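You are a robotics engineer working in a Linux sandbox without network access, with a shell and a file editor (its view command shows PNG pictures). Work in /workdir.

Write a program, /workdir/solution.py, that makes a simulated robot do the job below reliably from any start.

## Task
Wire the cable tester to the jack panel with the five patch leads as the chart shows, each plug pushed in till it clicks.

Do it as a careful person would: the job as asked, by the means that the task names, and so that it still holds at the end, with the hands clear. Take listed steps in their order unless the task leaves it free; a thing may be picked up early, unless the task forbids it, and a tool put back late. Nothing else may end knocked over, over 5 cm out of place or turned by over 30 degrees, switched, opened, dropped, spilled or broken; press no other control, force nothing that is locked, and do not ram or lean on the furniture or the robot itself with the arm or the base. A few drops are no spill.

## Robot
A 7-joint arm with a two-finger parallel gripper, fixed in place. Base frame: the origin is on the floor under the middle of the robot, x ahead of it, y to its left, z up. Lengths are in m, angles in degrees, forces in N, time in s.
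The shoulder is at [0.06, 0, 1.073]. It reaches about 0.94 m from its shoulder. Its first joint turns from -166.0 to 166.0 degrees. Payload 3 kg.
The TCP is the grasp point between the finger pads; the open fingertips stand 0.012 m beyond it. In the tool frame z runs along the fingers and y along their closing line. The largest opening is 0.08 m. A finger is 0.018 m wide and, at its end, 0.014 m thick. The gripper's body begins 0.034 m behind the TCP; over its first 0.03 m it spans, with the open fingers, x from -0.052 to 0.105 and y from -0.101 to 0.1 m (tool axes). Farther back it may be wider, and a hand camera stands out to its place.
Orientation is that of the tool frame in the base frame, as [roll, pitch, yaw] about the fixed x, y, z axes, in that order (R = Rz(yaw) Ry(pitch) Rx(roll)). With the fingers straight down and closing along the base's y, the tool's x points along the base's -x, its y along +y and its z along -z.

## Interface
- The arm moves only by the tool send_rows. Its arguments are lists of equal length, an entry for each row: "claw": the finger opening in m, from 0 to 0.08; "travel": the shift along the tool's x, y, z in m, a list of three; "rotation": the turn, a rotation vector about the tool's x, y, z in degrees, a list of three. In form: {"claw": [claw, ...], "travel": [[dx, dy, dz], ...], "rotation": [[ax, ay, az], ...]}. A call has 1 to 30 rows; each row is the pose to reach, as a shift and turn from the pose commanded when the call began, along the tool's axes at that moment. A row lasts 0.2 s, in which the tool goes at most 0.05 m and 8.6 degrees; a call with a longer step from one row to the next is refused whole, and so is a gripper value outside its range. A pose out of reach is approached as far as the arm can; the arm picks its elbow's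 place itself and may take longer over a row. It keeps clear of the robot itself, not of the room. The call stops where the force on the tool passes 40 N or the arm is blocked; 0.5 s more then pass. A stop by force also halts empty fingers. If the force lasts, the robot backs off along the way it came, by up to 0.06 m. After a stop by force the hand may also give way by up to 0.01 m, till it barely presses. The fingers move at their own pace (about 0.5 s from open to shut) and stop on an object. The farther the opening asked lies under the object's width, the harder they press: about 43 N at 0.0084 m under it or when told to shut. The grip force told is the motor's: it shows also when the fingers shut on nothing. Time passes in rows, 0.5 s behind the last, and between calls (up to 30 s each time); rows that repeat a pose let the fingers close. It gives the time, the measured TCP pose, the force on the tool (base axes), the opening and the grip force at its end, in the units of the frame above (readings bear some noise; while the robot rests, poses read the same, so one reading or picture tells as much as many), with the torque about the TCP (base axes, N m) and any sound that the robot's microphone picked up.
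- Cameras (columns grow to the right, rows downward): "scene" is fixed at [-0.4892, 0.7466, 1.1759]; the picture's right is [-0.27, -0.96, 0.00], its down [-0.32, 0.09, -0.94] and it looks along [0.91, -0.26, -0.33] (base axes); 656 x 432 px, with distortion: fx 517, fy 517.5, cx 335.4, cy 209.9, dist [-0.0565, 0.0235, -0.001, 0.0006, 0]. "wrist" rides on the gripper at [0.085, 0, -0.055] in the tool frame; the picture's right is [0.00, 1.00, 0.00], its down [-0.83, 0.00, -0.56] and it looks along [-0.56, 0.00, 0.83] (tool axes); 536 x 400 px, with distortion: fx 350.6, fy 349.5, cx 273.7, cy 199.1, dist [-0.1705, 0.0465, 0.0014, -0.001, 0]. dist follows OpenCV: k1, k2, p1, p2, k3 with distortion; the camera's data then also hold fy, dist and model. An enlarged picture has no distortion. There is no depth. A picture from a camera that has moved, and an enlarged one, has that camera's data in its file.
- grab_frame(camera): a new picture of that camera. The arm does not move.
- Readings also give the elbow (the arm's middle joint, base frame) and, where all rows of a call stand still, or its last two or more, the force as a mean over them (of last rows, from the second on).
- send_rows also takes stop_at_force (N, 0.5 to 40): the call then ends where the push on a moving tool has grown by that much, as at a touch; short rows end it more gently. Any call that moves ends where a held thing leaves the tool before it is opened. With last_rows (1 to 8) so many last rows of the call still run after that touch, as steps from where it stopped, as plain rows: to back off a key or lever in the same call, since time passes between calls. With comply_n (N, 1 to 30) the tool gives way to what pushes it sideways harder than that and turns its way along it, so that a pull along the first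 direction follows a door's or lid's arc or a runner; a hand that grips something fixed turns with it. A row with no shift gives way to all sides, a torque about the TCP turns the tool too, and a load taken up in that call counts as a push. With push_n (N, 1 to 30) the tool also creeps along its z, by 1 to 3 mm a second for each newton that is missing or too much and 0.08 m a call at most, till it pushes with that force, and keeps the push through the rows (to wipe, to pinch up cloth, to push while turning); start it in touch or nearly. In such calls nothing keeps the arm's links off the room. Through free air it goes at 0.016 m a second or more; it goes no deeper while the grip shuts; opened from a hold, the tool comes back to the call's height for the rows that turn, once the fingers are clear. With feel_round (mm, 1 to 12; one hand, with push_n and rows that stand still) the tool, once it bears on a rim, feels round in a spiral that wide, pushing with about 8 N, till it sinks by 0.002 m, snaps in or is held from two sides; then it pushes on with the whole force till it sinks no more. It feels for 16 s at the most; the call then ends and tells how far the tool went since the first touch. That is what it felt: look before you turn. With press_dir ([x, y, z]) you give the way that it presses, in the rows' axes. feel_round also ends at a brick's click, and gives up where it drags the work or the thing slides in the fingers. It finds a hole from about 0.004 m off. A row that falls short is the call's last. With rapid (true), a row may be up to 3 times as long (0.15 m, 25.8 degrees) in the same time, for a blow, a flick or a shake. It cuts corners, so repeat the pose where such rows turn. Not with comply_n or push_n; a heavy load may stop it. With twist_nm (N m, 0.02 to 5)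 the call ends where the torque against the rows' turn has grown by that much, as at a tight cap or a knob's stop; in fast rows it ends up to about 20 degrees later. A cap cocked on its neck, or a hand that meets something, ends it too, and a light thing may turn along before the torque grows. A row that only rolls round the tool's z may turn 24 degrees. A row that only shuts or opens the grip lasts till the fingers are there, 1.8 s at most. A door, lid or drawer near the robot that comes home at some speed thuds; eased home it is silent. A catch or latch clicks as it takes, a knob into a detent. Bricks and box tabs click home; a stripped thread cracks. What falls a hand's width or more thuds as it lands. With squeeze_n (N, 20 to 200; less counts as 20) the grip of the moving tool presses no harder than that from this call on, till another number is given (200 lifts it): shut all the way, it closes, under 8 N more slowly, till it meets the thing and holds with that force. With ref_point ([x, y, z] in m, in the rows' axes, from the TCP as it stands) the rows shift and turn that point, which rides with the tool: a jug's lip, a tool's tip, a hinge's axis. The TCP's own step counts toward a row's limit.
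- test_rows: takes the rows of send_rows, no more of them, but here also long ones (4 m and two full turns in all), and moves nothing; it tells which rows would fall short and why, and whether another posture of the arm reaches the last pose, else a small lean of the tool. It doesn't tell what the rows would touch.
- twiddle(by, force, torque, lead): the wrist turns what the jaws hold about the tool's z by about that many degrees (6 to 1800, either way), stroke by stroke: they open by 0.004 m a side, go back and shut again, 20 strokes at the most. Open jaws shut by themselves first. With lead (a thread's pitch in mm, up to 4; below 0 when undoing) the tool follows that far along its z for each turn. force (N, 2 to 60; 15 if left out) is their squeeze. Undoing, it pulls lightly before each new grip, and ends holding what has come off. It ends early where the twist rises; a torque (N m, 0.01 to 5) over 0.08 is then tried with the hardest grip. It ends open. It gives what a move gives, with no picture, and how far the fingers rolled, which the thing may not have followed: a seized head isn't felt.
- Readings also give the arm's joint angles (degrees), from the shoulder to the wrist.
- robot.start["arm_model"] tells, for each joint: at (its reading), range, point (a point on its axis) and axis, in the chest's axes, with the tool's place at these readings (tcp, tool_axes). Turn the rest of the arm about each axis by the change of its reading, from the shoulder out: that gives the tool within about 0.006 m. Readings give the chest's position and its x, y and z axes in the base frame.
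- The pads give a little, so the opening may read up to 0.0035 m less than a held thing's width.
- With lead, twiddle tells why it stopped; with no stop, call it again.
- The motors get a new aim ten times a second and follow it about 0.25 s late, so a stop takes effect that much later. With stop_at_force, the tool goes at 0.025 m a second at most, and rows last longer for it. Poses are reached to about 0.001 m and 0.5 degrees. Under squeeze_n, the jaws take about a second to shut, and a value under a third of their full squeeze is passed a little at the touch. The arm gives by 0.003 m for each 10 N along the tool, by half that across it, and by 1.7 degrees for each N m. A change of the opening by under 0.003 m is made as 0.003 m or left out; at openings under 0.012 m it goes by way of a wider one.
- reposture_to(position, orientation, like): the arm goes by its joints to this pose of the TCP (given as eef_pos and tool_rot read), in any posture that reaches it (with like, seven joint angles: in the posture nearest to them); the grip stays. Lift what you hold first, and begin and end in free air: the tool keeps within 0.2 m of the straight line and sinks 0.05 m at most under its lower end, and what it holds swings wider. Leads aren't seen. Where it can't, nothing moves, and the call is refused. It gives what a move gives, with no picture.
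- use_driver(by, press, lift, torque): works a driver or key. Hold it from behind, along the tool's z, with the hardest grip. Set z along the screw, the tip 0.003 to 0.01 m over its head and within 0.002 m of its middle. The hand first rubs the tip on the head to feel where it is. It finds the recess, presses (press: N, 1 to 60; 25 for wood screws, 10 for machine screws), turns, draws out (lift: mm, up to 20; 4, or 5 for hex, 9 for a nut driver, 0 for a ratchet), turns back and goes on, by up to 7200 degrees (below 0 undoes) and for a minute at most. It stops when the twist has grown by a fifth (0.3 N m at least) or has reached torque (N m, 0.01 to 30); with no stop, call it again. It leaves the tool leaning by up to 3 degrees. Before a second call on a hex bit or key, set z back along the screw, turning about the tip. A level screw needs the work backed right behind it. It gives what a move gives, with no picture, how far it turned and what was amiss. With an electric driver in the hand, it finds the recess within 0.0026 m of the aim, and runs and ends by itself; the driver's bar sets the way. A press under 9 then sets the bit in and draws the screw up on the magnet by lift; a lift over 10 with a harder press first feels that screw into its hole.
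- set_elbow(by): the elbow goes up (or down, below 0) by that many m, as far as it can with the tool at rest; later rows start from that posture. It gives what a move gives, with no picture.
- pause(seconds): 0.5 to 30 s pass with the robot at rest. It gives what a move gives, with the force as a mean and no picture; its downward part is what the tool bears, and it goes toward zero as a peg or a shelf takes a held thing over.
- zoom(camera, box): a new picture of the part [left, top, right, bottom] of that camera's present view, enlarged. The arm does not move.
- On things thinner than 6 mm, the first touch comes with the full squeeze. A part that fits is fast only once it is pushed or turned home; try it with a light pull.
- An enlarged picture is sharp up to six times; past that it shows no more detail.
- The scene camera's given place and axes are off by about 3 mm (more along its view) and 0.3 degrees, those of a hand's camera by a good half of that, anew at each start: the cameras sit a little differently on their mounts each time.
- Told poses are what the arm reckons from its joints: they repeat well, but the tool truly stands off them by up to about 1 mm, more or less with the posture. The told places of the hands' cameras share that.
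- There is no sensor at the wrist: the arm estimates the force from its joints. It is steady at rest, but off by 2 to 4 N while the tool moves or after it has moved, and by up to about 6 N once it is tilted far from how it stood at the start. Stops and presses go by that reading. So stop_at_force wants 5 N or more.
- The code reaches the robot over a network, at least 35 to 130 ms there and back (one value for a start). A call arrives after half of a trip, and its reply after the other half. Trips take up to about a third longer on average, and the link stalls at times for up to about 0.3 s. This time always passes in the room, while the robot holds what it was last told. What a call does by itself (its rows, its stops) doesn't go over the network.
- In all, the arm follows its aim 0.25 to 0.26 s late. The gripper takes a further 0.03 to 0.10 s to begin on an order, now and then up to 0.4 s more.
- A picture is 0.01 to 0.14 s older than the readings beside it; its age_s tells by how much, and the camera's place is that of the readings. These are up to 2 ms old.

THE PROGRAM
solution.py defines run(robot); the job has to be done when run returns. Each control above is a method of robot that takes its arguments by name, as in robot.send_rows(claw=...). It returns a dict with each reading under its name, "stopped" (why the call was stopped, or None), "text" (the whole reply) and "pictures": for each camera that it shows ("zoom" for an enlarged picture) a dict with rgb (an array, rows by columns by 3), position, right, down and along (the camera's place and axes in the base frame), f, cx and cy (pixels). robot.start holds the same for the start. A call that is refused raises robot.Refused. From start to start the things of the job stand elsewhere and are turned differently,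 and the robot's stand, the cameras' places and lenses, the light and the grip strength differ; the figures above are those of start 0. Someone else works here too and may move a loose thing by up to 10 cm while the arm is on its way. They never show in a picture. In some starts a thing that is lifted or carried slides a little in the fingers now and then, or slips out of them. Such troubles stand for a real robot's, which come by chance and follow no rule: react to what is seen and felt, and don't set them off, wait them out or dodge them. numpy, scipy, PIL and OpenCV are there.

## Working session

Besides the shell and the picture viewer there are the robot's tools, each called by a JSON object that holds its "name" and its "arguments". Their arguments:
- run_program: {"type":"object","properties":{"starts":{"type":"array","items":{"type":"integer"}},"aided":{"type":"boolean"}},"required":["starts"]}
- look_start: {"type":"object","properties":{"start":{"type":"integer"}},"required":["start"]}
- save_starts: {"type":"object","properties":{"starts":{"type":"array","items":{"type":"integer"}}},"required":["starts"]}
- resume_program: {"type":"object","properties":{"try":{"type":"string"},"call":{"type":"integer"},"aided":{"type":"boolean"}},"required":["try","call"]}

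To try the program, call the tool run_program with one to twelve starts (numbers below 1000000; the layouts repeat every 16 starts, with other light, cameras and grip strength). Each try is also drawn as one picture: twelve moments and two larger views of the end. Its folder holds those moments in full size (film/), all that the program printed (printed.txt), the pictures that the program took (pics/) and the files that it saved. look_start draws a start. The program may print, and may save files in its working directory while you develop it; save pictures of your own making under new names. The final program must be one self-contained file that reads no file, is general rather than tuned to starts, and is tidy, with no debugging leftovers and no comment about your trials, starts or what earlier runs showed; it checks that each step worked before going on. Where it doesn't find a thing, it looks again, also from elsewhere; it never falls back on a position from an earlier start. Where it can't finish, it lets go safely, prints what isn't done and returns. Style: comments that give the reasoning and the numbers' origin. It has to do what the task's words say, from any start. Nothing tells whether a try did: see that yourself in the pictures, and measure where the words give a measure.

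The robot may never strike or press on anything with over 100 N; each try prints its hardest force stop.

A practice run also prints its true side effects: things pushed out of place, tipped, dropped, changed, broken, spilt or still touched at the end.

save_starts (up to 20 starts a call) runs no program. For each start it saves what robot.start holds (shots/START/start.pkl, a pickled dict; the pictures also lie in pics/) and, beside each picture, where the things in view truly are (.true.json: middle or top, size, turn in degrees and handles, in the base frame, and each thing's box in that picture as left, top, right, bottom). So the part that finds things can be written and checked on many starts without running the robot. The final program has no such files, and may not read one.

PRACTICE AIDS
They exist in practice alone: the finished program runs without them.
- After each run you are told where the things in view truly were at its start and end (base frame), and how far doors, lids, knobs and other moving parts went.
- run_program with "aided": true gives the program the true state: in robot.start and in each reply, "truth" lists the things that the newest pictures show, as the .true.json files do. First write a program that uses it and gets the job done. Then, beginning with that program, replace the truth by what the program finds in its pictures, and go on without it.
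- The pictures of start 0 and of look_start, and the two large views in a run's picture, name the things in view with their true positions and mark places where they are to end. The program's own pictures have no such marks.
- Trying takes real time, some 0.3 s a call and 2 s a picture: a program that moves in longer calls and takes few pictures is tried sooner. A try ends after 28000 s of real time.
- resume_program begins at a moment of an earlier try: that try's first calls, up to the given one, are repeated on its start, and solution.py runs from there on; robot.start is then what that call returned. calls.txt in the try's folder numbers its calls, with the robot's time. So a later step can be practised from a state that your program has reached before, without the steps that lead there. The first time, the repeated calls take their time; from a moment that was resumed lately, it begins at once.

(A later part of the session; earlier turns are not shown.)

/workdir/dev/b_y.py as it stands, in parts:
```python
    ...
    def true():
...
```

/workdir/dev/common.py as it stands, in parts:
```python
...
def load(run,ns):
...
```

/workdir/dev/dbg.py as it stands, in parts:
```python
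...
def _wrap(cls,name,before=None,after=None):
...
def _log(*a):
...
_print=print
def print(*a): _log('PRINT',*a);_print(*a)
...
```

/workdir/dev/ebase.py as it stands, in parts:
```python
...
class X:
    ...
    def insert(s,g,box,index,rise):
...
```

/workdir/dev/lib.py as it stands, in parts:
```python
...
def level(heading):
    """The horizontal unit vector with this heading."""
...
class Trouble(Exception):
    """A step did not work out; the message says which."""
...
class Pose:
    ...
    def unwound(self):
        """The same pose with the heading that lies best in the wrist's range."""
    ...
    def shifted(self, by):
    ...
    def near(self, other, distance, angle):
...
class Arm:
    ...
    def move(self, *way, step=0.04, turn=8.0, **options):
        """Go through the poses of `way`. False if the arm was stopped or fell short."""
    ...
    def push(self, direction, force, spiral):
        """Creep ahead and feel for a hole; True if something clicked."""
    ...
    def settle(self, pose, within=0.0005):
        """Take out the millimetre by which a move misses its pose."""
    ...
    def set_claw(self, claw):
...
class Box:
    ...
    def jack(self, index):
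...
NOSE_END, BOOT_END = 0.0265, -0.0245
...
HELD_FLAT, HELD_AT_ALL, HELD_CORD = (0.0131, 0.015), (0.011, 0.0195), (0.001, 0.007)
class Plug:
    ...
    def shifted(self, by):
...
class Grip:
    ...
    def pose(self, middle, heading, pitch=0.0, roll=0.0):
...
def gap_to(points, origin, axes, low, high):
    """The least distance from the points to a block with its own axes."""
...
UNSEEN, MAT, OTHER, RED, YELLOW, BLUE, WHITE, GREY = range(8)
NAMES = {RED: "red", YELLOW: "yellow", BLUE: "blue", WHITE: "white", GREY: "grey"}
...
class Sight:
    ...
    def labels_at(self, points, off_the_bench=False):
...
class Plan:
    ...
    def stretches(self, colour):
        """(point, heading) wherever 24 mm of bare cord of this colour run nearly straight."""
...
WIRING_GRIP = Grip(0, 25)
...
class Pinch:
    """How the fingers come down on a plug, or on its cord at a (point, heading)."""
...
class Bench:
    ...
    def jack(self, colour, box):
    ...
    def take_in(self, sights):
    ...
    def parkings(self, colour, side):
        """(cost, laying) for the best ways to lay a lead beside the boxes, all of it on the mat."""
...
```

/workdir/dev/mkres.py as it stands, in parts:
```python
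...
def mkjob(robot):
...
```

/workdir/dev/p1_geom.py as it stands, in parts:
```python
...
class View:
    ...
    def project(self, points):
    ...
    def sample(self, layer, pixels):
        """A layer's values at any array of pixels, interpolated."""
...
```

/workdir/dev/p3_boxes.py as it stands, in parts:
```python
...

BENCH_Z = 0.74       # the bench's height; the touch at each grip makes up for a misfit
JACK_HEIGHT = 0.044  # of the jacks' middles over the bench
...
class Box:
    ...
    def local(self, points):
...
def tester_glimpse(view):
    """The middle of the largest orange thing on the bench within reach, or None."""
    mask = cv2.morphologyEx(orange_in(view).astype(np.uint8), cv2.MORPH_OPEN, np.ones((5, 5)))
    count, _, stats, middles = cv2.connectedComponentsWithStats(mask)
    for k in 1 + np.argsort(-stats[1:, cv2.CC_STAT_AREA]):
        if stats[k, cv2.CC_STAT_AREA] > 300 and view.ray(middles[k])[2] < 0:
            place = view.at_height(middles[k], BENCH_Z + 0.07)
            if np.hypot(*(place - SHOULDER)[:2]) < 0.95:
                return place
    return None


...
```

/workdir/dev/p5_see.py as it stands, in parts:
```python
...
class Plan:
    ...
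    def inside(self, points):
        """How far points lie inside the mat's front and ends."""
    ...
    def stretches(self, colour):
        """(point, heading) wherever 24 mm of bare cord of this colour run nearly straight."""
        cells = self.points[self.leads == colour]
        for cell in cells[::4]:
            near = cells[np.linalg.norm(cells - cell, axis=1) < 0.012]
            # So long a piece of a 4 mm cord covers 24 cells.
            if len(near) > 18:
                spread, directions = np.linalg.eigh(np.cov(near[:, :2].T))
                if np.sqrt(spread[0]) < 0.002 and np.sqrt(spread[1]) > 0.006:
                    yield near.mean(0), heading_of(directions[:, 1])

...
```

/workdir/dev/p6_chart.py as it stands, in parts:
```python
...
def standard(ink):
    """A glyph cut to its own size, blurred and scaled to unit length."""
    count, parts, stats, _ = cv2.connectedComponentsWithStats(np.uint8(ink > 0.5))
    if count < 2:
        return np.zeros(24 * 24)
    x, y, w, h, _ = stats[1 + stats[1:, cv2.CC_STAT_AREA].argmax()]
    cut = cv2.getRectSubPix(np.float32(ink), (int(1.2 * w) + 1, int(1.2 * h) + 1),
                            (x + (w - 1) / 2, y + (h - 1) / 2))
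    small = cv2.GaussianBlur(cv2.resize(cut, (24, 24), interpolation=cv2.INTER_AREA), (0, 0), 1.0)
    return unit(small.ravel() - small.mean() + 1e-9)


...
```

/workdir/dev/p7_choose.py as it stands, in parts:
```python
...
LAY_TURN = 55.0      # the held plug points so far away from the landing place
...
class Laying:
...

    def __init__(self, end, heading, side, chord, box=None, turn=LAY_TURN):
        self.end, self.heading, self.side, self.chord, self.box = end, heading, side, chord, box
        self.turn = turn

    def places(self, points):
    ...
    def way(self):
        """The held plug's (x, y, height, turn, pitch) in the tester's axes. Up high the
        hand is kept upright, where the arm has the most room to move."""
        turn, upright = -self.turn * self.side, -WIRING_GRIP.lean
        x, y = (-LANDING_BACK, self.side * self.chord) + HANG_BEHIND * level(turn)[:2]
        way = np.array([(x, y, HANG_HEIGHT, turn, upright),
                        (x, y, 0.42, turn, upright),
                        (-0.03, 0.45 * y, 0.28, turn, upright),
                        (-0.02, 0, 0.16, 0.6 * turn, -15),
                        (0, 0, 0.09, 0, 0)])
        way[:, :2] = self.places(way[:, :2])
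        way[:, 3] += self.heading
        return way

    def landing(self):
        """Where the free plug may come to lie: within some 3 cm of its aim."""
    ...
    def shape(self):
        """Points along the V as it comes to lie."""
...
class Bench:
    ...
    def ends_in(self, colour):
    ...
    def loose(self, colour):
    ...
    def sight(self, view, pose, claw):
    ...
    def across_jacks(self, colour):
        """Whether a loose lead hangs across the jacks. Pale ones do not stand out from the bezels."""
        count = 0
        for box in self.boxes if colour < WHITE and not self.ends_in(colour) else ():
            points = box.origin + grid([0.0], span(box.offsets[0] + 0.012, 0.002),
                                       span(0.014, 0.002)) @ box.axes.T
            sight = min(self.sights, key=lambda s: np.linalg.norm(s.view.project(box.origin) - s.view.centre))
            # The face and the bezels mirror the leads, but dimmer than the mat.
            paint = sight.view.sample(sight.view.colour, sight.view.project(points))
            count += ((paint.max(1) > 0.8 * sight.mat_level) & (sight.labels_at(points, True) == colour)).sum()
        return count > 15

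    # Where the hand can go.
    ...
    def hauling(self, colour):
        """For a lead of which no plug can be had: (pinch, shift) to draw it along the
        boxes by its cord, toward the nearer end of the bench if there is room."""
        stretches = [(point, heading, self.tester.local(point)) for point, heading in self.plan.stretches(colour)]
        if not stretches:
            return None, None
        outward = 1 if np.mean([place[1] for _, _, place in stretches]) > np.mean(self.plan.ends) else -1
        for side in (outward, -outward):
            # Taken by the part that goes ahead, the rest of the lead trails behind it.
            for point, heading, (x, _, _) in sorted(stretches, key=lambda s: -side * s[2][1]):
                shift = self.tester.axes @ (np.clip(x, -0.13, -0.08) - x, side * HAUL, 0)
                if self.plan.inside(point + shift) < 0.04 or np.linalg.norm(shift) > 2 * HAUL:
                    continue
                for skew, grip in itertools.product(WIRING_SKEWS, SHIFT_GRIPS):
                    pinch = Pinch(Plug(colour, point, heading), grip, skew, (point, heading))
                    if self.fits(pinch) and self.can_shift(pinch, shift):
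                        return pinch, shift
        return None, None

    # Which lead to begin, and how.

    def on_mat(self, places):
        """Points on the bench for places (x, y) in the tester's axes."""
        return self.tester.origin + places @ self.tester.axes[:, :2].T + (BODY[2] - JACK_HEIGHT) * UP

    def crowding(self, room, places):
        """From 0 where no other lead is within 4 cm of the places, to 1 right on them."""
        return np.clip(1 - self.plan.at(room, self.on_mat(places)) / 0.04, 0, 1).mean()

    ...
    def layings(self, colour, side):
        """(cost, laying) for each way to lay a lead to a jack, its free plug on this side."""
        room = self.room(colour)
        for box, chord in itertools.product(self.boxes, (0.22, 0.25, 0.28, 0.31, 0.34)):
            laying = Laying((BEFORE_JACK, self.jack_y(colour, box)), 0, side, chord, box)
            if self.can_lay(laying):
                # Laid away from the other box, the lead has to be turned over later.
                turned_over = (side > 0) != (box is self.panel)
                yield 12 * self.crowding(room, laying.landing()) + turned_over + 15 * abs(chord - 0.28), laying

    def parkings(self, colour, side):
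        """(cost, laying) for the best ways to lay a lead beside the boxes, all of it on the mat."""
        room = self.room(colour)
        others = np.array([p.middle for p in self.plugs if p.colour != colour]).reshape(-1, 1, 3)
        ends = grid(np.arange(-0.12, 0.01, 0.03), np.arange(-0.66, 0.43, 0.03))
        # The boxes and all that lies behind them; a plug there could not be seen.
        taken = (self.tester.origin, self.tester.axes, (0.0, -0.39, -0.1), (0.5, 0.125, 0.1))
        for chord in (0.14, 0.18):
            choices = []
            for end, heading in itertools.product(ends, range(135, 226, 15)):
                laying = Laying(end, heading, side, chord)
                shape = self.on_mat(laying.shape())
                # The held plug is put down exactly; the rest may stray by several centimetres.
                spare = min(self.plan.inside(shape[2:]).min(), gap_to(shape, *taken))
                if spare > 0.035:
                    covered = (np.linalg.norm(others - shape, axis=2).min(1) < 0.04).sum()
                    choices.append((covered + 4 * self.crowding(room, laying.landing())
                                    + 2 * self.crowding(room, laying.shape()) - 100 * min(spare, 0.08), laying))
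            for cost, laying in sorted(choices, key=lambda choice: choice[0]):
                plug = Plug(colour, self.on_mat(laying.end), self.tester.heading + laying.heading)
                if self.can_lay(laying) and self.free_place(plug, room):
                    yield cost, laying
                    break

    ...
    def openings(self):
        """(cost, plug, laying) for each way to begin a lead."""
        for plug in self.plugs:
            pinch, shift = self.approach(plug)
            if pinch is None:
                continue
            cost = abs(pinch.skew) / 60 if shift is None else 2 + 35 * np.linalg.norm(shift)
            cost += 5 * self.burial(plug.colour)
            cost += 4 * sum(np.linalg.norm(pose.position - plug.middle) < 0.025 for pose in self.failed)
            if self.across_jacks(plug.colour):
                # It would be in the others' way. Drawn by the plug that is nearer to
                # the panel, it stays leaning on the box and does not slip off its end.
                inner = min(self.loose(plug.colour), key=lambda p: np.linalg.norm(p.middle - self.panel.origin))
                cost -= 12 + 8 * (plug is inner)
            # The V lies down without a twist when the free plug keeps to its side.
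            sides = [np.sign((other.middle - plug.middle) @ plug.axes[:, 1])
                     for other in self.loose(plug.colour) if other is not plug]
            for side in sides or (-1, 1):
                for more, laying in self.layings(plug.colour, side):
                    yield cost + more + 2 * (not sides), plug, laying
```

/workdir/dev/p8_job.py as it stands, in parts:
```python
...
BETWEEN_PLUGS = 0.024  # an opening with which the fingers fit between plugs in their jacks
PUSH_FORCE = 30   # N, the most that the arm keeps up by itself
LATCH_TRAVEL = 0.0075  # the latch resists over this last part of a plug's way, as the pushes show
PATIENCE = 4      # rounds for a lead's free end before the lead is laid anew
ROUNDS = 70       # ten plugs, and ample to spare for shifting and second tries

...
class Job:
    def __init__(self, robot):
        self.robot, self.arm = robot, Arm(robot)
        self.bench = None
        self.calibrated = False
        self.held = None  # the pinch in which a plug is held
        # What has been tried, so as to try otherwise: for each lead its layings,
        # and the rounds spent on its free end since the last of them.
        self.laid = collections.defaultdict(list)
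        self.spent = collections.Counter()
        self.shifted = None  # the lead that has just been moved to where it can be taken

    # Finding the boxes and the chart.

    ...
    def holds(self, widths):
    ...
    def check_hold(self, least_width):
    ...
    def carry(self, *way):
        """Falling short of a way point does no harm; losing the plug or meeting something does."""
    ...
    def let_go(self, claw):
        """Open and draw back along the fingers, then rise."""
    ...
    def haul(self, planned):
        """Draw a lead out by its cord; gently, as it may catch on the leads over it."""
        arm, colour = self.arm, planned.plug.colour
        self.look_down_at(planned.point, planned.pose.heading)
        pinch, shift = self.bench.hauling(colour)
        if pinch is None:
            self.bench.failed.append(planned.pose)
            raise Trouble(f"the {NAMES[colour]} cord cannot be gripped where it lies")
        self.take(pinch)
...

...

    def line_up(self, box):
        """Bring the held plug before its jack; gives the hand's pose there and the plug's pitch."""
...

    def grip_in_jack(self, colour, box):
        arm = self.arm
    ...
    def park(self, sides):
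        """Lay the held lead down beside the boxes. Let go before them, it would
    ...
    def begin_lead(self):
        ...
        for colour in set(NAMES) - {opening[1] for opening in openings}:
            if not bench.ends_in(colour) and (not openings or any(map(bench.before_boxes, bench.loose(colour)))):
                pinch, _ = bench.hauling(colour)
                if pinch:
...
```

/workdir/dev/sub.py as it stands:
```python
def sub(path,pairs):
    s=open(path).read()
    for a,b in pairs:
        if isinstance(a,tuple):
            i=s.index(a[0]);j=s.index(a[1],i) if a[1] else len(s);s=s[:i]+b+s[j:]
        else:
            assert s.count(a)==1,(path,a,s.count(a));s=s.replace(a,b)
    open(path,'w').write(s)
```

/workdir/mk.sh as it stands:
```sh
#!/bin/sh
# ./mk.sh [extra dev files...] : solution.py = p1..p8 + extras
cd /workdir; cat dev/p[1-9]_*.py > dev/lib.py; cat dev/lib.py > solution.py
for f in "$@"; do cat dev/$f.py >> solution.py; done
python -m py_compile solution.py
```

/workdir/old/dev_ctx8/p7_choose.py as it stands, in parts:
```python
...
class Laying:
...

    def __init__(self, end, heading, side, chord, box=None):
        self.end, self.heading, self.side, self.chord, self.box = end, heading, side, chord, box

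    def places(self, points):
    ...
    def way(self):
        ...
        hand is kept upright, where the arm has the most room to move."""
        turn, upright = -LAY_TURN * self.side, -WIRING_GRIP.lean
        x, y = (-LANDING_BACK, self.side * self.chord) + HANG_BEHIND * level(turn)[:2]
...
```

```bash
cd /workdir
python - <<'E'
import sys;sys.path.insert(0,'dev')
from sub import sub
sub('dev/p8_job.py',[
(("LATCH_TRAVEL = ","PATIENCE = 4"),"""# The hand's pitch at a jack. Any more upright, it would touch the tester's top;
# any lower, its camera would touch the cords.
PITCHES = (-11, 9)
"""),
(("    def line_up(self, box):","    def grip_in_jack("),'''    def line_up(self, box, pitch):
        """Bring the held plug before its jack, and give the hand's pose there."""
        arm, ahead = self.arm, level(box.heading)
        # 10 mm of air allow for a plug that has slid forward in the fingers.
        middle = self.bench.jack(self.held.plug.colour, box) - (NOSE_END + 0.01) * ahead
        # Near the base, the wrist cannot always lean back as far as it is asked to.
        for tried in np.arange(pitch, PITCHES[0] - 0.1, -5):
            ready = self.held.grip.pose(middle, box.heading, tried).unwound()
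            self.carry(ready.shifted(-0.004 * ahead), ready)
            arm.settle(ready)
            if arm.pose.near(ready, 0.002, 1.5):
                return ready
            if not arm.pose.near(ready, 0.02, 10):
                break
        raise Trouble(f"the arm fell short of the {box.name}")

    def plug_in(self, box, side):
        """Push the held plug into its jack of this box till it clicks."""
        arm, colour, ahead = self.arm, self.held.plug.colour, level(box.heading)
        if not self.holds(HELD_FLAT):
            raise Trouble(f"the {NAMES[colour]} plug has turned in the fingers")
        pitch = 0.0
        for spiral in (4, 7, 6, 6, 6, 7):  # mm
            ready = self.line_up(box, pitch)
            clicked = arm.push(ahead, PUSH_FORCE, spiral)
            depth, _, rise = (arm.pose.position - ready.position) @ box.axes
            if not clicked and depth > 0.0295:
                # A plug is home after 23 mm. This one is held so near its nose that
                # the fingers have met the box; the jack holds it while they go back.
                arm.set_claw(BETWEEN_PLUGS)
                arm.move(arm.pose.shifted(-0.007 * ahead))
                arm.set_claw(0.0)
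                self.check_hold(HELD_AT_ALL[0])
                clicked = arm.push(ahead, PUSH_FORCE, 1)
            if clicked:
                self.bench.seated[colour, box] = side
                self.let_go(BETWEEN_PLUGS)
                return
            # A plug that has pivoted between the pads wedges. If its nose hangs, the
            # hand has risen to find the jack: a millimetre for some 3 degrees.
            pitch = np.clip(pitch + 3000 * rise, *PITCHES)
            self.carry(arm.pose.shifted(((ready.position - arm.pose.position) @ ahead - 0.004) * ahead))
        raise Trouble(f"the {NAMES[colour]} plug did not click into the {box.name}")

''')])
E
cat > dev/b_r.py <<'E'
def run(robot):
    j=mkjob(robot);arm,B=j.arm,j.bench;arm.claw=0.0
    colour,box=min(((c,b) for b in B.boxes for c in NAMES),key=lambda e:np.linalg.norm(B.jack(*e)-arm.pose.position))
    j.held=Pinch(Plug(colour,arm.pose.position,box.heading),WIRING_GRIP,0)
    _wrap(Job,'line_up',before=lambda j,b,p:_log('pitch',round(p,1)))
    try: j.plug_in(box,1)
    except Trouble as e: _print(e)
    _print(''.join(l[:100].strip()+'\n' for l in open('log.txt') if 'STOPPED' not in l or 'passed' in l))
E
python dev/mkres.py 056/93 14 dev/b_r.py && ./mk.sh dbg e_res
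```

```text
(no output)
```

{"name": "resume_program", "arguments": {"try": "056_start93", "call": 65, "aided": true}}

```text
start 93: the program ran to its end; ended at 236 s after 31 calls; force stops 0; side effects: none; picture: runs/066_start93/film.png
truly, at the start (base frame, m): red patch lead middle [0.224, 0.561, 0.743]; red patch plug middle [0.148, 0.453, 0.746], turned 136.0 degrees; red patch plug middle [0.115, 0.485, 0.746], turned 133.0 degrees; yellow patch lead middle [0.316, 0.565, 0.744]; yellow patch plug middle [0.274, 0.435, 0.746], turned 156.0 degrees; yellow patch plug middle [0.264, 0.456, 0.746], turned 169.0 degrees; white patch lead middle [0.327, 0.233, 0.743]; white patch plug middle [0.435, 0.154, 0.746], turned -138.0 degrees; white patch plug middle [0.394, 0.117, 0.746], turned -138.0 degrees; blue patch lead middle [0.634, 0.073, 0.744]; blue patch plug middle [0.582, 0.034, 0.746], turned 175.0 degrees; blue patch plug middle [0.526, 0.038, 0.746], turned 175.0 degrees; grey patch lead middle [0.88, 0.114, 0.743]; grey patch plug middle [0.889, -0.019, 0.746], turned 172.0 degrees; grey patch plug middle [0.834, -0.011, 0.746], turned 172.0 degrees
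truly, at the end (base frame, m): red patch lead middle [0.224, 0.561, 0.743]; red patch plug middle [0.148, 0.453, 0.746], turned 136.0 degrees; red patch plug middle [0.115, 0.485, 0.746], turned 133.0 degrees; yellow patch lead middle [0.316, 0.565, 0.744]; yellow patch plug middle [0.274, 0.435, 0.746], turned 156.0 degrees; yellow patch plug middle [0.264, 0.456, 0.746], turned 169.0 degrees; white patch lead middle [0.375, 0.183, 0.759]; white patch plug middle [0.407, 0.325, 0.785], turned -46.0 degrees; white patch plug middle [0.516, 0.216, 0.785], turned -45.0 degrees; blue patch lead middle [0.634, 0.073, 0.744]; blue patch plug middle [0.582, 0.034, 0.746], turned 175.0 degrees; blue patch plug middle [0.526, 0.038, 0.746], turned 175.0 degrees; grey patch lead middle [0.88, 0.114, 0.743]; grey patch plug middle [0.889, -0.019, 0.746], turned 172.0 degrees; grey patch plug middle [0.834, -0.011, 0.746], turned 172.0 degrees; wiring chart middle [0.681, 0.592, 0.873], turned -46.0 degrees
[130s #0 c0] pitch 0.0
[131s #1 c2]   in hand [2.  0.4 0.1] tilt 108 yaw 0 w 0.0134
[144s #1 c3]   push 30 4 False [14.8 -0.5 -3.1] [89,28,-33,139,113,10,-96] it sank and bears again,
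[145s #1 c4] pitch -10.1
[147s #2 c7]   in hand [ 1.3  0.9 -0.9] tilt 99 yaw 0 w 0.0131
[160s #2 c8]   push 30 7 False [17.3 -0.2  1.8] [83,25,-28,142,82,8,-68] it sank and bears again, or
[162s #2 c9] pitch -5.7
[163s #3 c11]   in hand [ 1.7  0.1 -1.1] tilt 100 yaw 0 w 0.0131
[181s #3 c12]   push 30 6 False [14.8  1.  -1. ] [79,26,-22,139,99,3,-82]
[182s #3 c13]   short [ 3. -7.  4.] -1 [80,25,-22,140,106,4,-89]
[182s #3 c13] pitch -9.0
[185s #4 c17]   in hand [ 1.6  0.3 -0.9] tilt 99 yaw 0 w 0.0134
[195s #4 c18]   push 30 6 False [19.3  0.4  2.4] [78,24,-23,142,76,6,-62] it sank and bears again, o
[196s #4 c19] pitch -2.9
[198s #5 c23]   in hand [ 1.   0.8 -1.8] tilt 103 yaw 0 w 0.0131
[217s #5 c24]   push 30 6 False [14.9  0.6 -1.6] [79,26,-23,137,112,4,-96]
[218s #5 c25]   short [ 2. -7.  3.] -1 [82,26,-25,139,118,5,-102]
[218s #5 c25] pitch -5.9
[219s #6 c28]   in hand [ 0.8  0.4 -2.1] tilt 100 yaw -1 w 0.0134
[233s #6 c29]   push 30 7 True [25.5  0.7  4.3] [78,24,-24,142,70,7,-56]
```

```bash
cd /workdir; python dev/mkres.py 059/124 14 dev/b_r.py && ./mk.sh dbg e_res
```

```text
(no output)
```

{"name": "resume_program", "arguments": {"try": "059_start124", "call": 62, "aided": true}}

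```text
start 124: the program ran to its end; ended at 167 s after 19 calls; force stops 0; side effects: none; picture: runs/067_start124/film.png
truly, at the start (base frame, m): red patch lead middle [0.264, 0.462, 0.743]; red patch plug middle [0.171, 0.367, 0.746], turned 124.0 degrees; red patch plug middle [0.14, 0.413, 0.746], turned 123.0 degrees; yellow patch lead middle [0.37, 0.394, 0.811]; yellow patch plug middle [0.341, 0.312, 0.747], turned 133.0 degrees; yellow patch plug middle [0.303, 0.353, 0.748], turned 133.0 degrees; white patch lead middle [0.396, 0.23, 0.743]; white patch plug middle [0.512, 0.156, 0.746], turned -154.0 degrees; white patch plug middle [0.462, 0.131, 0.746], turned -154.0 degrees; blue patch lead middle [0.724, 0.062, 0.743]; blue patch plug middle [0.657, -0.051, 0.746], turned 141.0 degrees; blue patch plug middle [0.614, -0.016, 0.746], turned 141.0 degrees; grey patch lead middle [0.848, -0.069, 0.743]; grey patch plug middle [0.748, -0.158, 0.746], turned 120.0 degrees; grey patch plug middle [0.721, -0.109, 0.746], turned 120.0 degrees
truly, at the end (base frame, m): red patch lead middle [0.264, 0.462, 0.743]; red patch plug middle [0.171, 0.367, 0.746], turned 124.0 degrees; red patch plug middle [0.14, 0.413, 0.746], turned 123.0 degrees; yellow patch lead middle [0.368, 0.208, 0.76]; yellow patch plug middle [0.356, 0.376, 0.784], turned -46.0 degrees; yellow patch plug middle [0.539, 0.103, 0.75], turned -149.0 degrees; white patch lead middle [0.413, 0.209, 0.743]; white patch plug middle [0.528, 0.144, 0.746], turned -154.0 degrees; white patch plug middle [0.487, 0.112, 0.747], turned -150.0 degrees; blue patch lead middle [0.724, 0.062, 0.743]; blue patch plug middle [0.657, -0.051, 0.746], turned 141.0 degrees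; blue patch plug middle [0.614, -0.016, 0.746], turned 141.0 degrees; grey patch lead middle [0.848, -0.069, 0.743]; grey patch plug middle [0.748, -0.158, 0.746], turned 120.0 degrees; grey patch plug middle [0.721, -0.109, 0.746], turned 120.0 degrees; wiring chart middle [0.729, 0.515, 0.873], turned -48.0 degrees
[114s #0 c0] pitch 0.0
[117s #1 c4]   in hand [-2.  -0.1  2.4] tilt 105 yaw 1 w 0.0134
[125s #1 c5]   push 30 4 False [18.9 -0.9 -5.1] [38,28,23,150,39,-24,-28] it sank and bears again, o
[126s #1 c6] pitch -11.0
[128s #2 c10]   in hand [-1.9  0.3  2.5] tilt 91 yaw 0 w 0.0134
[147s #2 c11]   push 30 7 False [16.1 -0.6  1. ] [65,22,-3,147,47,-4,-31]
[148s #2 c12] pitch -8.1
[150s #3 c16]   in hand [-2.6  0.3  2.1] tilt 90 yaw 0 w 0.0134
[164s #3 c17]   push 30 6 True [25.8  0.1 -0.6] [40,26,21,148,45,-20,-32]
```

```bash
cd /workdir; python - <<'E'
import sys;sys.path.insert(0,'dev')
from sub import sub
sub('dev/p8_job.py',[
(("# The hand's pitch at a jack.","PATIENCE = 4"),"""# A plug may pivot between the pads and then wedges in its jack. Each push sets
# it some 4 degrees straighter, and the hand's pitch makes up for the rest. Below
# -11 degrees the hand would touch the tester's top.
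PITCHES_NOSE_DOWN, PITCHES_NOSE_UP = (0, 4, 9, 4, -5), (-11, -11, -7, -11, 0)
"""),
("np.arange(pitch, PITCHES[0] - 0.1, -5)","range(pitch, min(PITCHES_NOSE_UP) - 1, -5)"),
(("    def plug_in(self, box, side):","    def grip_in_jack("),'''    def push_in(self, box, pitch, spiral):
        """One push. Gives whether the plug clicked, and how far the hand rose to find the jack."""
        arm, ahead = self.arm, level(box.heading)
        ready = self.line_up(box, pitch)
        clicked = arm.push(ahead, PUSH_FORCE, spiral)
        depth, _, rise = (arm.pose.position - ready.position) @ box.axes
        if not clicked and depth > 0.0295:
            # A plug is home after 23 mm. This one is held so near its nose that
            # the fingers have met the box; the jack holds it while they go back.
            arm.set_claw(BETWEEN_PLUGS)
            arm.move(arm.pose.shifted(-0.007 * ahead))
            arm.set_claw(0.0)
            self.check_hold(HELD_AT_ALL[0])
            clicked = arm.push(ahead, PUSH_FORCE, 1)
        if not clicked:
            self.carry(arm.pose.shifted(((ready.position - arm.pose.position) @ ahead - 0.004) * ahead))
        return clicked, rise

    def plug_in(self, box, side):
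        """Push the held plug into its jack of this box till it clicks."""
        colour = self.held.plug.colour
        if not self.holds(HELD_FLAT):
            raise Trouble(f"the {NAMES[colour]} plug has turned in the fingers")
        clicked, rise = self.push_in(box, 0, 4)
        pitches = PITCHES_NOSE_DOWN if rise > -0.0005 else PITCHES_NOSE_UP
        if not (clicked or any(self.push_in(box, pitch, 6)[0] for pitch in pitches)):
            raise Trouble(f"the {NAMES[colour]} plug did not click into the {box.name}")
        self.bench.seated[colour, box] = side
        self.let_go(BETWEEN_PLUGS)

''')])
E
python dev/mkres.py 056/93 14 dev/b_r.py && ./mk.sh dbg e_res
```

```text
(no output)
```

{"name": "resume_program", "arguments": {"try": "056_start93", "call": 65, "aided": true}}

```text
start 93: the program ran to its end; ended at 164 s after 11 calls; force stops 0; side effects: none; picture: runs/068_start93/film.png
truly, at the start (base frame, m): red patch lead middle [0.224, 0.561, 0.743]; red patch plug middle [0.148, 0.453, 0.746], turned 136.0 degrees; red patch plug middle [0.115, 0.485, 0.746], turned 133.0 degrees; yellow patch lead middle [0.316, 0.565, 0.744]; yellow patch plug middle [0.274, 0.435, 0.746], turned 156.0 degrees; yellow patch plug middle [0.264, 0.456, 0.746], turned 169.0 degrees; white patch lead middle [0.327, 0.233, 0.743]; white patch plug middle [0.435, 0.154, 0.746], turned -138.0 degrees; white patch plug middle [0.394, 0.117, 0.746], turned -138.0 degrees; blue patch lead middle [0.634, 0.073, 0.744]; blue patch plug middle [0.582, 0.034, 0.746], turned 175.0 degrees; blue patch plug middle [0.526, 0.038, 0.746], turned 175.0 degrees; grey patch lead middle [0.88, 0.114, 0.743]; grey patch plug middle [0.889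, -0.019, 0.746], turned 172.0 degrees; grey patch plug middle [0.834, -0.011, 0.746], turned 172.0 degrees
truly, at the end (base frame, m): red patch lead middle [0.224, 0.561, 0.743]; red patch plug middle [0.148, 0.453, 0.746], turned 136.0 degrees; red patch plug middle [0.115, 0.485, 0.746], turned 133.0 degrees; yellow patch lead middle [0.316, 0.565, 0.744]; yellow patch plug middle [0.274, 0.435, 0.746], turned 156.0 degrees; yellow patch plug middle [0.264, 0.456, 0.746], turned 169.0 degrees; white patch lead middle [0.375, 0.183, 0.759]; white patch plug middle [0.407, 0.325, 0.784], turned -45.0 degrees; white patch plug middle [0.516, 0.216, 0.785], turned -45.0 degrees; blue patch lead middle [0.634, 0.073, 0.744]; blue patch plug middle [0.582, 0.034, 0.746], turned 175.0 degrees; blue patch plug middle [0.526, 0.038, 0.746], turned 175.0 degrees; grey patch lead middle [0.88, 0.114, 0.743]; grey patch plug middle [0.889, -0.019, 0.746], turned 172.0 degrees; grey patch plug middle [0.834, -0.011, 0.746], turned 172.0 degrees; wiring chart middle [0.681, 0.592, 0.873], turned -46.0 degrees
[130s #0 c0] pitch 0
[131s #1 c2]   in hand [ 2.1  0.6 -0. ] tilt 108 yaw 0 w 0.0134
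[144s #1 c3]   push 30 4 False [14.8 -0.1 -2.5] [90,28,-34,139,116,11,-99] it sank and bears again,
[145s #1 c4] pitch -11
[148s #2 c8]   in hand [ 1.5  0.7 -1. ] tilt 96 yaw 0 w 0.0131
[160s #2 c9]   push 30 6 True [23.8  1.5  3.7] [84,25,-29,142,76,9,-61]
```

```bash
cd /workdir; python dev/mkres.py 059/124 14 dev/b_r.py && ./mk.sh dbg e_res
```

```text
(no output)
```

{"name": "resume_program", "arguments": {"try": "059_start124", "call": 62, "aided": true}}

```text
start 124: the program ran to its end; ended at 160 s after 22 calls; force stops 0; side effects: none; picture: runs/069_start124/film.png
truly, at the start (base frame, m): red patch lead middle [0.264, 0.462, 0.743]; red patch plug middle [0.171, 0.367, 0.746], turned 124.0 degrees; red patch plug middle [0.14, 0.413, 0.746], turned 123.0 degrees; yellow patch lead middle [0.37, 0.394, 0.811]; yellow patch plug middle [0.341, 0.312, 0.747], turned 133.0 degrees; yellow patch plug middle [0.303, 0.353, 0.748], turned 133.0 degrees; white patch lead middle [0.396, 0.23, 0.743]; white patch plug middle [0.512, 0.156, 0.746], turned -154.0 degrees; white patch plug middle [0.462, 0.131, 0.746], turned -154.0 degrees; blue patch lead middle [0.724, 0.062, 0.743]; blue patch plug middle [0.657, -0.051, 0.746], turned 141.0 degrees; blue patch plug middle [0.614, -0.016, 0.746], turned 141.0 degrees; grey patch lead middle [0.848, -0.069, 0.743]; grey patch plug middle [0.748, -0.158, 0.746], turned 120.0 degrees; grey patch plug middle [0.721, -0.109, 0.746], turned 120.0 degrees
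truly, at the end (base frame, m): red patch lead middle [0.264, 0.462, 0.743]; red patch plug middle [0.171, 0.367, 0.746], turned 124.0 degrees; red patch plug middle [0.14, 0.413, 0.746], turned 123.0 degrees; yellow patch lead middle [0.369, 0.208, 0.76]; yellow patch plug middle [0.356, 0.376, 0.784], turned -45.0 degrees; yellow patch plug middle [0.539, 0.103, 0.75], turned -149.0 degrees; white patch lead middle [0.413, 0.209, 0.743]; white patch plug middle [0.528, 0.144, 0.746], turned -154.0 degrees; white patch plug middle [0.487, 0.112, 0.747], turned -150.0 degrees; blue patch lead middle [0.724, 0.062, 0.743]; blue patch plug middle [0.657, -0.051, 0.746], turned 141.0 degrees; blue patch plug middle [0.614, -0.016, 0.746], turned 141.0 degrees; grey patch lead middle [0.848, -0.069, 0.743]; grey patch plug middle [0.748, -0.158, 0.746], turned 120.0 degrees; grey patch plug middle [0.721, -0.109, 0.746], turned 120.0 degrees; wiring chart middle [0.729, 0.515, 0.873], turned -48.0 degrees
[114s #0 c0] pitch 0
[117s #1 c4]   in hand [-2.1 -0.7  2.7] tilt 104 yaw 1 w 0.0134
[124s #1 c5]   push 30 4 False [18.9 -0.1 -5. ] [38,28,23,150,39,-25,-28] it sank and bears again, o
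[125s #1 c6] pitch -11
[128s #2 c10]   in hand [-2.6 -0.2  2.1] tilt 91 yaw 0 w 0.0134
[134s #2 c11]   push 30 6 False [14.5 -0.3  3.8] [72,21,-11,147,45,2,-29] it sank and bears again, o
[135s #2 c12] pitch -11
[137s #3 c15]   in hand [-2.4 -0.2  2.6] tilt 90 yaw 0 w 0.0134
[145s #3 c16]   push 30 6 False [14.6 -0.8  3.2] [74,21,-14,147,44,2,-27] it sank and bears again, o
[145s #3 c17] pitch -7
[146s #4 c19]   in hand [-2.8  0.7  2.3] tilt 93 yaw 0 w 0.0134
[157s #4 c20]   push 30 6 True [25.2 -0.2 -1.1] [41,26,21,148,46,-20,-34]
```

```bash
cd /workdir
python - <<'E'
import sys;sys.path.insert(0,'dev')
from sub import sub
sub('dev/p8_job.py',[
("(-11, -11, -7, -11, 0)","(-8, -11, -7, -11, 0)"),
("""        self.spent = collections.Counter()
""","""        self.spent = collections.Counter()
        self.hauled = collections.Counter()
        self.sideways = collections.Counter()  # how often a lead's first plug lay on its side
"""),
("""        arm, colour = self.arm, planned.plug.colour
""","""        arm, colour = self.arm, planned.plug.colour
        self.hauled[colour] += 1
"""),
("ROUNDS = 70 ","HAULS = 8         # enough to draw a lead along the whole bench\nROUNDS = 70 "),
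("""            if not bench.ends_in(colour) and (not openings or any(map(bench.before_boxes, bench.loose(colour)))):
""","""            urgent = not openings or any(map(bench.before_boxes, bench.loose(colour)))
            if urgent and not bench.ends_in(colour) and self.hauled[colour] < HAULS:
"""),
("""        if not self.holds(HELD_FLAT):
            self.park((-1, 1))
            raise""","""        if not self.holds(HELD_FLAT):
            # Its partner may lie better. If that is no help, the lead is laid down afresh.
            self.sideways[colour] += 1
            if self.sideways[colour] % 2 == 0:
                self.park((-1, 1))
            if self.held:
                self.bench.failed.append(self.held.pose)
                self.let_go(self.held.claw)
            raise"""),
])
sub('dev/p5_see.py',[
("cells = self.points[self.leads == colour]","cells = self.points[(self.leads == colour) & (self.inside(self.points) > 0.005)]"),
])
sub('dev/p7_choose.py',[
(("                # The held plug is put down exactly","            for cost, laying in sorted(choices"),"""                # A lead may stray by several centimetres, and one that gets over the edge is lost.
                to_edge, to_boxes = self.plan.inside(shape).min(), gap_to(shape, *taken)
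                if min(to_edge, to_boxes) > 0.035:
                    covered = (np.linalg.norm(others - shape, axis=2).min(1) < 0.04).sum()
                    crowding = 4 * self.crowding(room, laying.landing()) + 2 * self.crowding(room, laying.shape())
                    safety = 100 * (min(to_edge, 0.13) + min(to_boxes, 0.05))
                    choices.append((covered + crowding - safety, laying))
"""),
("""box=None, turn=LAY_TURN):
        self.end, self.heading, self.side, self.chord, self.box = end, heading, side, chord, box
        self.turn = turn
""","""box=None):
        self.end, self.heading, self.side, self.chord, self.box = end, heading, side, chord, box
"""),
("turn, upright = -self.turn * self.side","turn, upright = -LAY_TURN * self.side"),
])
E
./mk.sh; cat dev/common.py; grep -n " lay K" runs/05*/log.txt runs/02[58]*/log.txt | cut -c1-100
```

```text
import sys,pickle,glob,time,os;sys.path.insert(0,'/workdir/dev')
from lib import *
np.set_printoptions(linewidth=200,suppress=True,precision=3)
RUNS=sorted(glob.glob('/workdir/runs/009*')+glob.glob('/workdir/runs/01[01]*'),key=lambda r:int(r.split('start')[1])%16)
CH={WHITE:(2,0),YELLOW:(0,1),RED:(1,4),BLUE:(3,5),GREY:(4,2)}
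def pose_of(d):
    h,ro,dip=Rotation.from_matrix(d['axes']@np.diag([-1.,1,-1])).as_euler('ZXY',degrees=True);return Pose(d['tcp'],h,-dip,ro)
def boxes(t,p):
    T=Box('tester',5,.101,.1,.062);T.origin,T.heading=t;P=Box('panel',6,.113,.05,.049);P.origin,P.heading=p;return T,P
def first(L):
    r=RUNS[L];a,b=[pickle.load(open(r+f'/{n}.pkl','rb')) for n in ('L3','L4')]
    B=Bench(*boxes((a['origin'],a['heading']),(b['origin'],b['heading'])),CH)
    ds=[pickle.load(open(r+f'/{o}.pkl','rb')) for o in ('O0','O1','O2')]
    B.sights=[B.sight(View(d),pose_of(d),0.08) for d in ds];return B
def load(run,ns):
    ds=[pickle.load(open(glob.glob(f'/workdir/runs/{run}/{n:03d}_L.pkl')[0],'rb')) for n in ns]
    B=Bench(*boxes(ds[0]['T'],ds[0]['P']),CH)
    B.seated={(c,B.tester if b=='tester' else B.panel):s for (c,b),s in ds[-1]['seated'].items()}
    return B,[B.sight(View(d),pose_of(d),d['width']) for d in ds],ds
PAL=np.array([(0,0,0),(20,90,60),(90,60,90),(255,0,0),(255,255,0),(0,80,255),(255,255,255),(140,140,140)],np.uint8)
runs/051_start84/log.txt:75:[804s #58 c366]  lay K -1 0.14 [-120.  210.] 165
runs/051_start86/log.txt:73:[738s #50 c322]  lay K 1.0 0.14 [-120.  330.] 180
runs/056_start111/log.txt:39:[291s #26 c144]  lay K 1.0 0.14 [  0. 300.] 210
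runs/056_start111/log.txt:72:[454s #38 c237]  lay K -1 0.14 [  0. 270.] 150
runs/059_start116/log.txt:58:[553s #44 c271]  lay K -1 0.14 [  0. 270.] 150
runs/059_start124/log.txt:21:[179s #14 c88]  lay K -1.0 0.14 [  0. 270.] 150
runs/059_start124/log.txt:91:[862s #54 c398]  lay K 1 0.14 [-120.  330.] 180
runs/059_start124/log.txt:103:[950s #58 c445]  lay K 1 0.18 [-120.  390.] 180
runs/028_start76/log.txt:15:[140s #19 c65]  lay K 1.0 0.14 [  0. 360.] 195
runs/028_start76/log.txt:57:[524s #48 c237]  lay K 1 0.14 [-120. -420.] 150
runs/028_start76/log.txt:73:[693s #56 c298]  lay K 1.0 0.18 [-120.  390.] 180
```

```bash
cd /workdir; cat > dev/t_park.py <<'E'
from common import *
for run,ns,c in (('059_start124',(51,52,53),YELLOW),('059_start124',(11,12,13),YELLOW),('051_start84',(55,56,57),None),('056_start111',(23,24,25),None)):
    B,s,ds=load(run,ns);B.take_in(s)
    for c in ([c] if c else sorted({p.colour for p in B.plugs})[:2]):
      for side in (-1,1):
        t=time.time();print(run,NAMES[c],side,[(round(k,1),np.round(l.end*1000),l.heading,l.chord) for k,l in B.parkings(c,side)],round(time.time()-t,1))
E
cd dev; python t_park.py
```

```text
059_start124 yellow -1 [(np.float64(-16.6), array([-60., 210.]), 165, 0.14), (np.float64(-13.1), array([-90., 210.]), 150, 0.18)] 0.4
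059_start124 yellow 1 [(np.float64(-18.0), array([-30., 300.]), 195, 0.14), (np.float64(-16.3), array([-60., 330.]), 195, 0.18)] 0.3
059_start124 yellow -1 [(np.float64(-13.5), array([  0., 270.]), 150, 0.14), (np.float64(-11.0), array([-60., 300.]), 135, 0.18)] 0.4
059_start124 yellow 1 [(np.float64(-15.9), array([  0., 300.]), 195, 0.14), (np.float64(-14.5), array([  0., 330.]), 195, 0.18)] 0.3
051_start84 blue -1 [(np.float64(-16.6), array([-60., 210.]), 165, 0.14), (np.float64(-13.0), array([-90., 240.]), 150, 0.18)] 0.4
051_start84 blue 1 [(np.float64(-18.0), array([-30., 300.]), 195, 0.14), (np.float64(-16.3), array([-60., 330.]), 195, 0.18)] 0.3
056_start111 red -1 [(np.float64(-15.4), array([-60., 210.]), 165, 0.14), (np.float64(-11.9), array([-60., 240.]), 150, 0.18)] 0.3
056_start111 red 1 [(np.float64(-15.9), array([  0., 300.]), 195, 0.14), (np.float64(-14.0), array([  0., 330.]), 195, 0.18)] 0.3
056_start111 yellow -1 [(np.float64(-12.7), array([-30., 300.]), 135, 0.14), (np.float64(-10.8), array([-60., 300.]), 135, 0.18)] 0.3
056_start111 yellow 1 [(np.float64(-17.2), array([  0., 300.]), 195, 0.14), (np.float64(-16.0), array([  0., 330.]), 195, 0.18)] 0.3
```

```bash
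cd /workdir; sed -i 's/^PLACES=.*/PLACES=[(-.14,.26,140),(-.1,.26,140),(-.07,.27,140),(-.07,.27,180),(-.11,.27,180),(-.07,.2,170),(-.07,.14,170),(-.09,.1,180),(-.05,.3,110)]/' dev/b_e.py; python dev/mkres.py 056/92 60 dev/b_e.py && ./mk.sh dbg e_res; grep -n "c259\]" runs/056_start92/log.txt | cut -c1-200
```

```text
(no output)
```

{"name": "resume_program", "arguments": {"try": "056_start92", "call": 259, "aided": true}}

```text
start 92: the program ran to its end; ended at 766 s after 20 calls; force stops 0; side effects: none; picture: runs/070_start92/film.png
truly, at the start (base frame, m): red patch lead middle [0.264, 0.462, 0.743]; red patch plug middle [0.171, 0.367, 0.746], turned 124.0 degrees; red patch plug middle [0.14, 0.413, 0.746], turned 123.0 degrees; yellow patch lead middle [0.37, 0.394, 0.811]; yellow patch plug middle [0.341, 0.312, 0.747], turned 133.0 degrees; yellow patch plug middle [0.303, 0.353, 0.748], turned 133.0 degrees; white patch lead middle [0.396, 0.23, 0.743]; white patch plug middle [0.512, 0.156, 0.746], turned -154.0 degrees; white patch plug middle [0.462, 0.131, 0.746], turned -154.0 degrees; blue patch lead middle [0.724, 0.062, 0.743]; blue patch plug middle [0.657, -0.051, 0.746], turned 141.0 degrees; blue patch plug middle [0.614, -0.016, 0.746], turned 141.0 degrees; grey patch lead middle [0.848, -0.069, 0.743]; grey patch plug middle [0.748, -0.158, 0.746], turned 120.0 degrees; grey patch plug middle [0.721, -0.109, 0.746], turned 120.0 degrees; wiring chart middle [0.729, 0.515, 0.873], turned -48.0 degrees
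truly, at the end (base frame, m): red patch lead middle [0.264, 0.462, 0.743]; red patch plug middle [0.171, 0.367, 0.746], turned 124.0 degrees; red patch plug middle [0.14, 0.413, 0.746], turned 123.0 degrees; yellow patch lead middle [0.394, 0.171, 0.754]; yellow patch plug middle [0.541, 0.19, 0.785], turned -46.0 degrees; yellow patch plug middle [0.379, 0.236, 0.75], turned -173.0 degrees; white patch lead middle [0.391, 0.232, 0.743]; white patch plug middle [0.528, 0.209, 0.746], turned -134.0 degrees; white patch plug middle [0.464, 0.125, 0.746], turned -152.0 degrees; blue patch lead middle [0.724, 0.062, 0.743]; blue patch plug middle [0.657, -0.051, 0.746], turned 141.0 degrees; blue patch plug middle [0.614, -0.016, 0.746], turned 141.0 degrees; grey patch lead middle [0.848, -0.069, 0.743]; grey patch plug middle [0.748, -0.158, 0.746], turned 120.0 degrees; grey patch plug middle [0.721, -0.109, 0.746], turned 120.0 degrees
```

```bash
cd /workdir; cut -c1-150 runs/070_start92/log.txt
```

```text
[735s #3 c6]  take yellow 0 0 skew 0  twist 79
[751s #3 c13]   w 0.0122 F 42.8 dz -0.4 [62,18,0,162,30,0,-101]
[755s #3 c14]  set down [-137, 68, -26]
[761s #3 c19] HEARD ['heard: thud']
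[766s #4 c20] => put -0.14 0.26 140 lies [-95, -42, -34] 58 tilt 84 [0.739, 0.761]
[766s #4 c20] => no pinch for -0.1 0.26 140
[766s #4 c20] => no pinch for -0.07 0.27 140
[766s #4 c20] => no pinch for -0.07 0.27 180
[766s #4 c20] => no pinch for -0.11 0.27 180
[766s #4 c20] => no pinch for -0.07 0.2 170
[766s #4 c20] => no pinch for -0.07 0.14 170
[766s #4 c20] => no pinch for -0.09 0.1 180
[766s #4 c20] => no pinch for -0.05 0.3 110
```

```bash
cd /workdir; ./mk.sh; awk 'length>110{print FILENAME":"FNR": "length}' dev/p[1-8]*.py; python -m pyflakes solution.py 2>&1 | head; python - <<'E'
import ast,re,collections
s=open('/workdir/solution.py').read();t=ast.parse(s)
names=set()
for n in ast.walk(t):
    if isinstance(n,(ast.FunctionDef,ast.ClassDef)): names.add(n.name)
    if isinstance(n,ast.Name) and isinstance(n.ctx,ast.Store): names.add(n.id)
    if isinstance(n,ast.Attribute) and isinstance(n.ctx,ast.Store): names.add(n.attr)
    if isinstance(n,ast.arg): names.add(n.arg)
loads=collections.Counter()
for n in ast.walk(t):
    if isinstance(n,ast.Name) and isinstance(n.ctx,ast.Load): loads[n.id]+=1
    if isinstance(n,ast.Attribute) and isinstance(n.ctx,ast.Load): loads[n.attr]+=1
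print([n for n in names if not loads[n]])
for f in ast.walk(t):
    if isinstance(f,ast.FunctionDef):
        st={n.id for n in ast.walk(f) if isinstance(n,ast.Name) and isinstance(n.ctx,ast.Store)}|{a.arg for a in f.args.args}
        ld={n.id for n in ast.walk(f) if isinstance(n,ast.Name) and isinstance(n.ctx,ast.Load)}
        u=st-ld-{'_','self'}
        if u: print(f.name,u)
E
wc solution.py
```

```text
dev/p7_choose.py:177: 111
dev/p7_choose.py:271: 114
dev/p7_choose.py:311: 111
dev/p7_choose.py:329: 114
dev/p7_choose.py:361: 112
python3.13: No module named pyflakes
['_', '__init__', 'run']
tester_glimpse {'count'}
standard {'parts'}
 1895 11184 93207 solution.py
```

```bash
cd /workdir; python - <<'E'
import sys;sys.path.insert(0,'dev')
from sub import sub
sub('dev/p7_choose.py',[
("""            sight = min(self.sights, key=lambda s: np.linalg.norm(s.view.project(box.origin) - s.view.centre))
""","""            sight = min(self.sights,
                        key=lambda s: np.linalg.norm(s.view.project(box.origin) - s.view.centre))
"""),
("""            paint = sight.view.sample(sight.view.colour, sight.view.project(points))
            count += ((paint.max(1) > 0.8 * sight.mat_level) & (sight.labels_at(points, True) == colour)).sum()
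""","""            paint = sight.view.sample(sight.view.colour, sight.view.project(points))
            bright = paint.max(1) > 0.8 * sight.mat_level
            count += (bright & (sight.labels_at(points, True) == colour)).sum()
"""),
("""        stretches = [(point, heading, self.tester.local(point)) for point, heading in self.plan.stretches(colour)]
""","""        stretches = [(point, heading, self.tester.local(point))
                     for point, heading in self.plan.stretches(colour)]
"""),
("""                yield 12 * self.crowding(room, laying.landing()) + turned_over + 15 * abs(chord - 0.28), laying
""","""                crowding = self.crowding(room, laying.landing())
                yield 12 * crowding + turned_over + 15 * abs(chord - 0.28), laying
"""),
("""                    crowding = 4 * self.crowding(room, laying.landing()) + 2 * self.crowding(room, laying.shape())
""","""                    crowding = (4 * self.crowding(room, laying.landing())
                                + 2 * self.crowding(room, laying.shape()))
"""),
("""                inner = min(self.loose(plug.colour), key=lambda p: np.linalg.norm(p.middle - self.panel.origin))
""","""                inner = min(self.loose(plug.colour),
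                            key=lambda p: np.linalg.norm(p.middle - self.panel.origin))
"""),
("""    # Which lead to begin, and how.
""","""    # Which lead to begin, and how. Costs only rank the choices: a small
    # inconvenience counts about 1, a likely second try 4 or 5, a blocked way 12.
"""),
])
sub('dev/p3_boxes.py',[
("count, _, stats, middles = cv2.connectedComponentsWithStats(mask)","_, _, stats, middles = cv2.connectedComponentsWithStats(mask)"),
("BENCH_Z = 0.74       # the bench's height; the touch at each grip makes up for a misfit","BENCH_Z = 0.74       # the bench's height, measured by a touch with the fingertips"),
])
sub('dev/p6_chart.py',[("count, parts, stats, _ =","count, _, stats, _ =")])
E
head -c 300 dev/p1_geom.py; ls dev/p*; python - <<'E'
import pickle,glob,json
# bench height over the saved starts
import numpy as np
zs=[]
for f in glob.glob('/workdir/shots/*/pics/*scene*.true.json')[:40]:
    t=json.load(open(f));t=t if isinstance(t,list) else t.get('things',t)
    zs+= [x['foot_top_z'][0] for x in t if 'plug' in x['name'] and 'foot_top_z' in x]
print(len(zs),np.percentile(zs,[0,5,50,95]) if zs else None)
E
```

```text
import collections
import contextlib
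import itertools
import re

import cv2
import numpy as np
from scipy import ndimage
from scipy.optimize import least_squares, linear_sum_assignment
from scipy.spatial.transform import Rotation

UP = np.array([0.0, 0.0, 1.0])
GRAIN = 12.0  # grey levels added befodev/p1_geom.py
dev/p2_arm.py
dev/p3_boxes.py
dev/p4_plan.py
dev/p5_see.py
dev/p6_chart.py
dev/p7_choose.py
dev/p8_job.py
360 [0.739 0.74  0.74  0.74 ]
```

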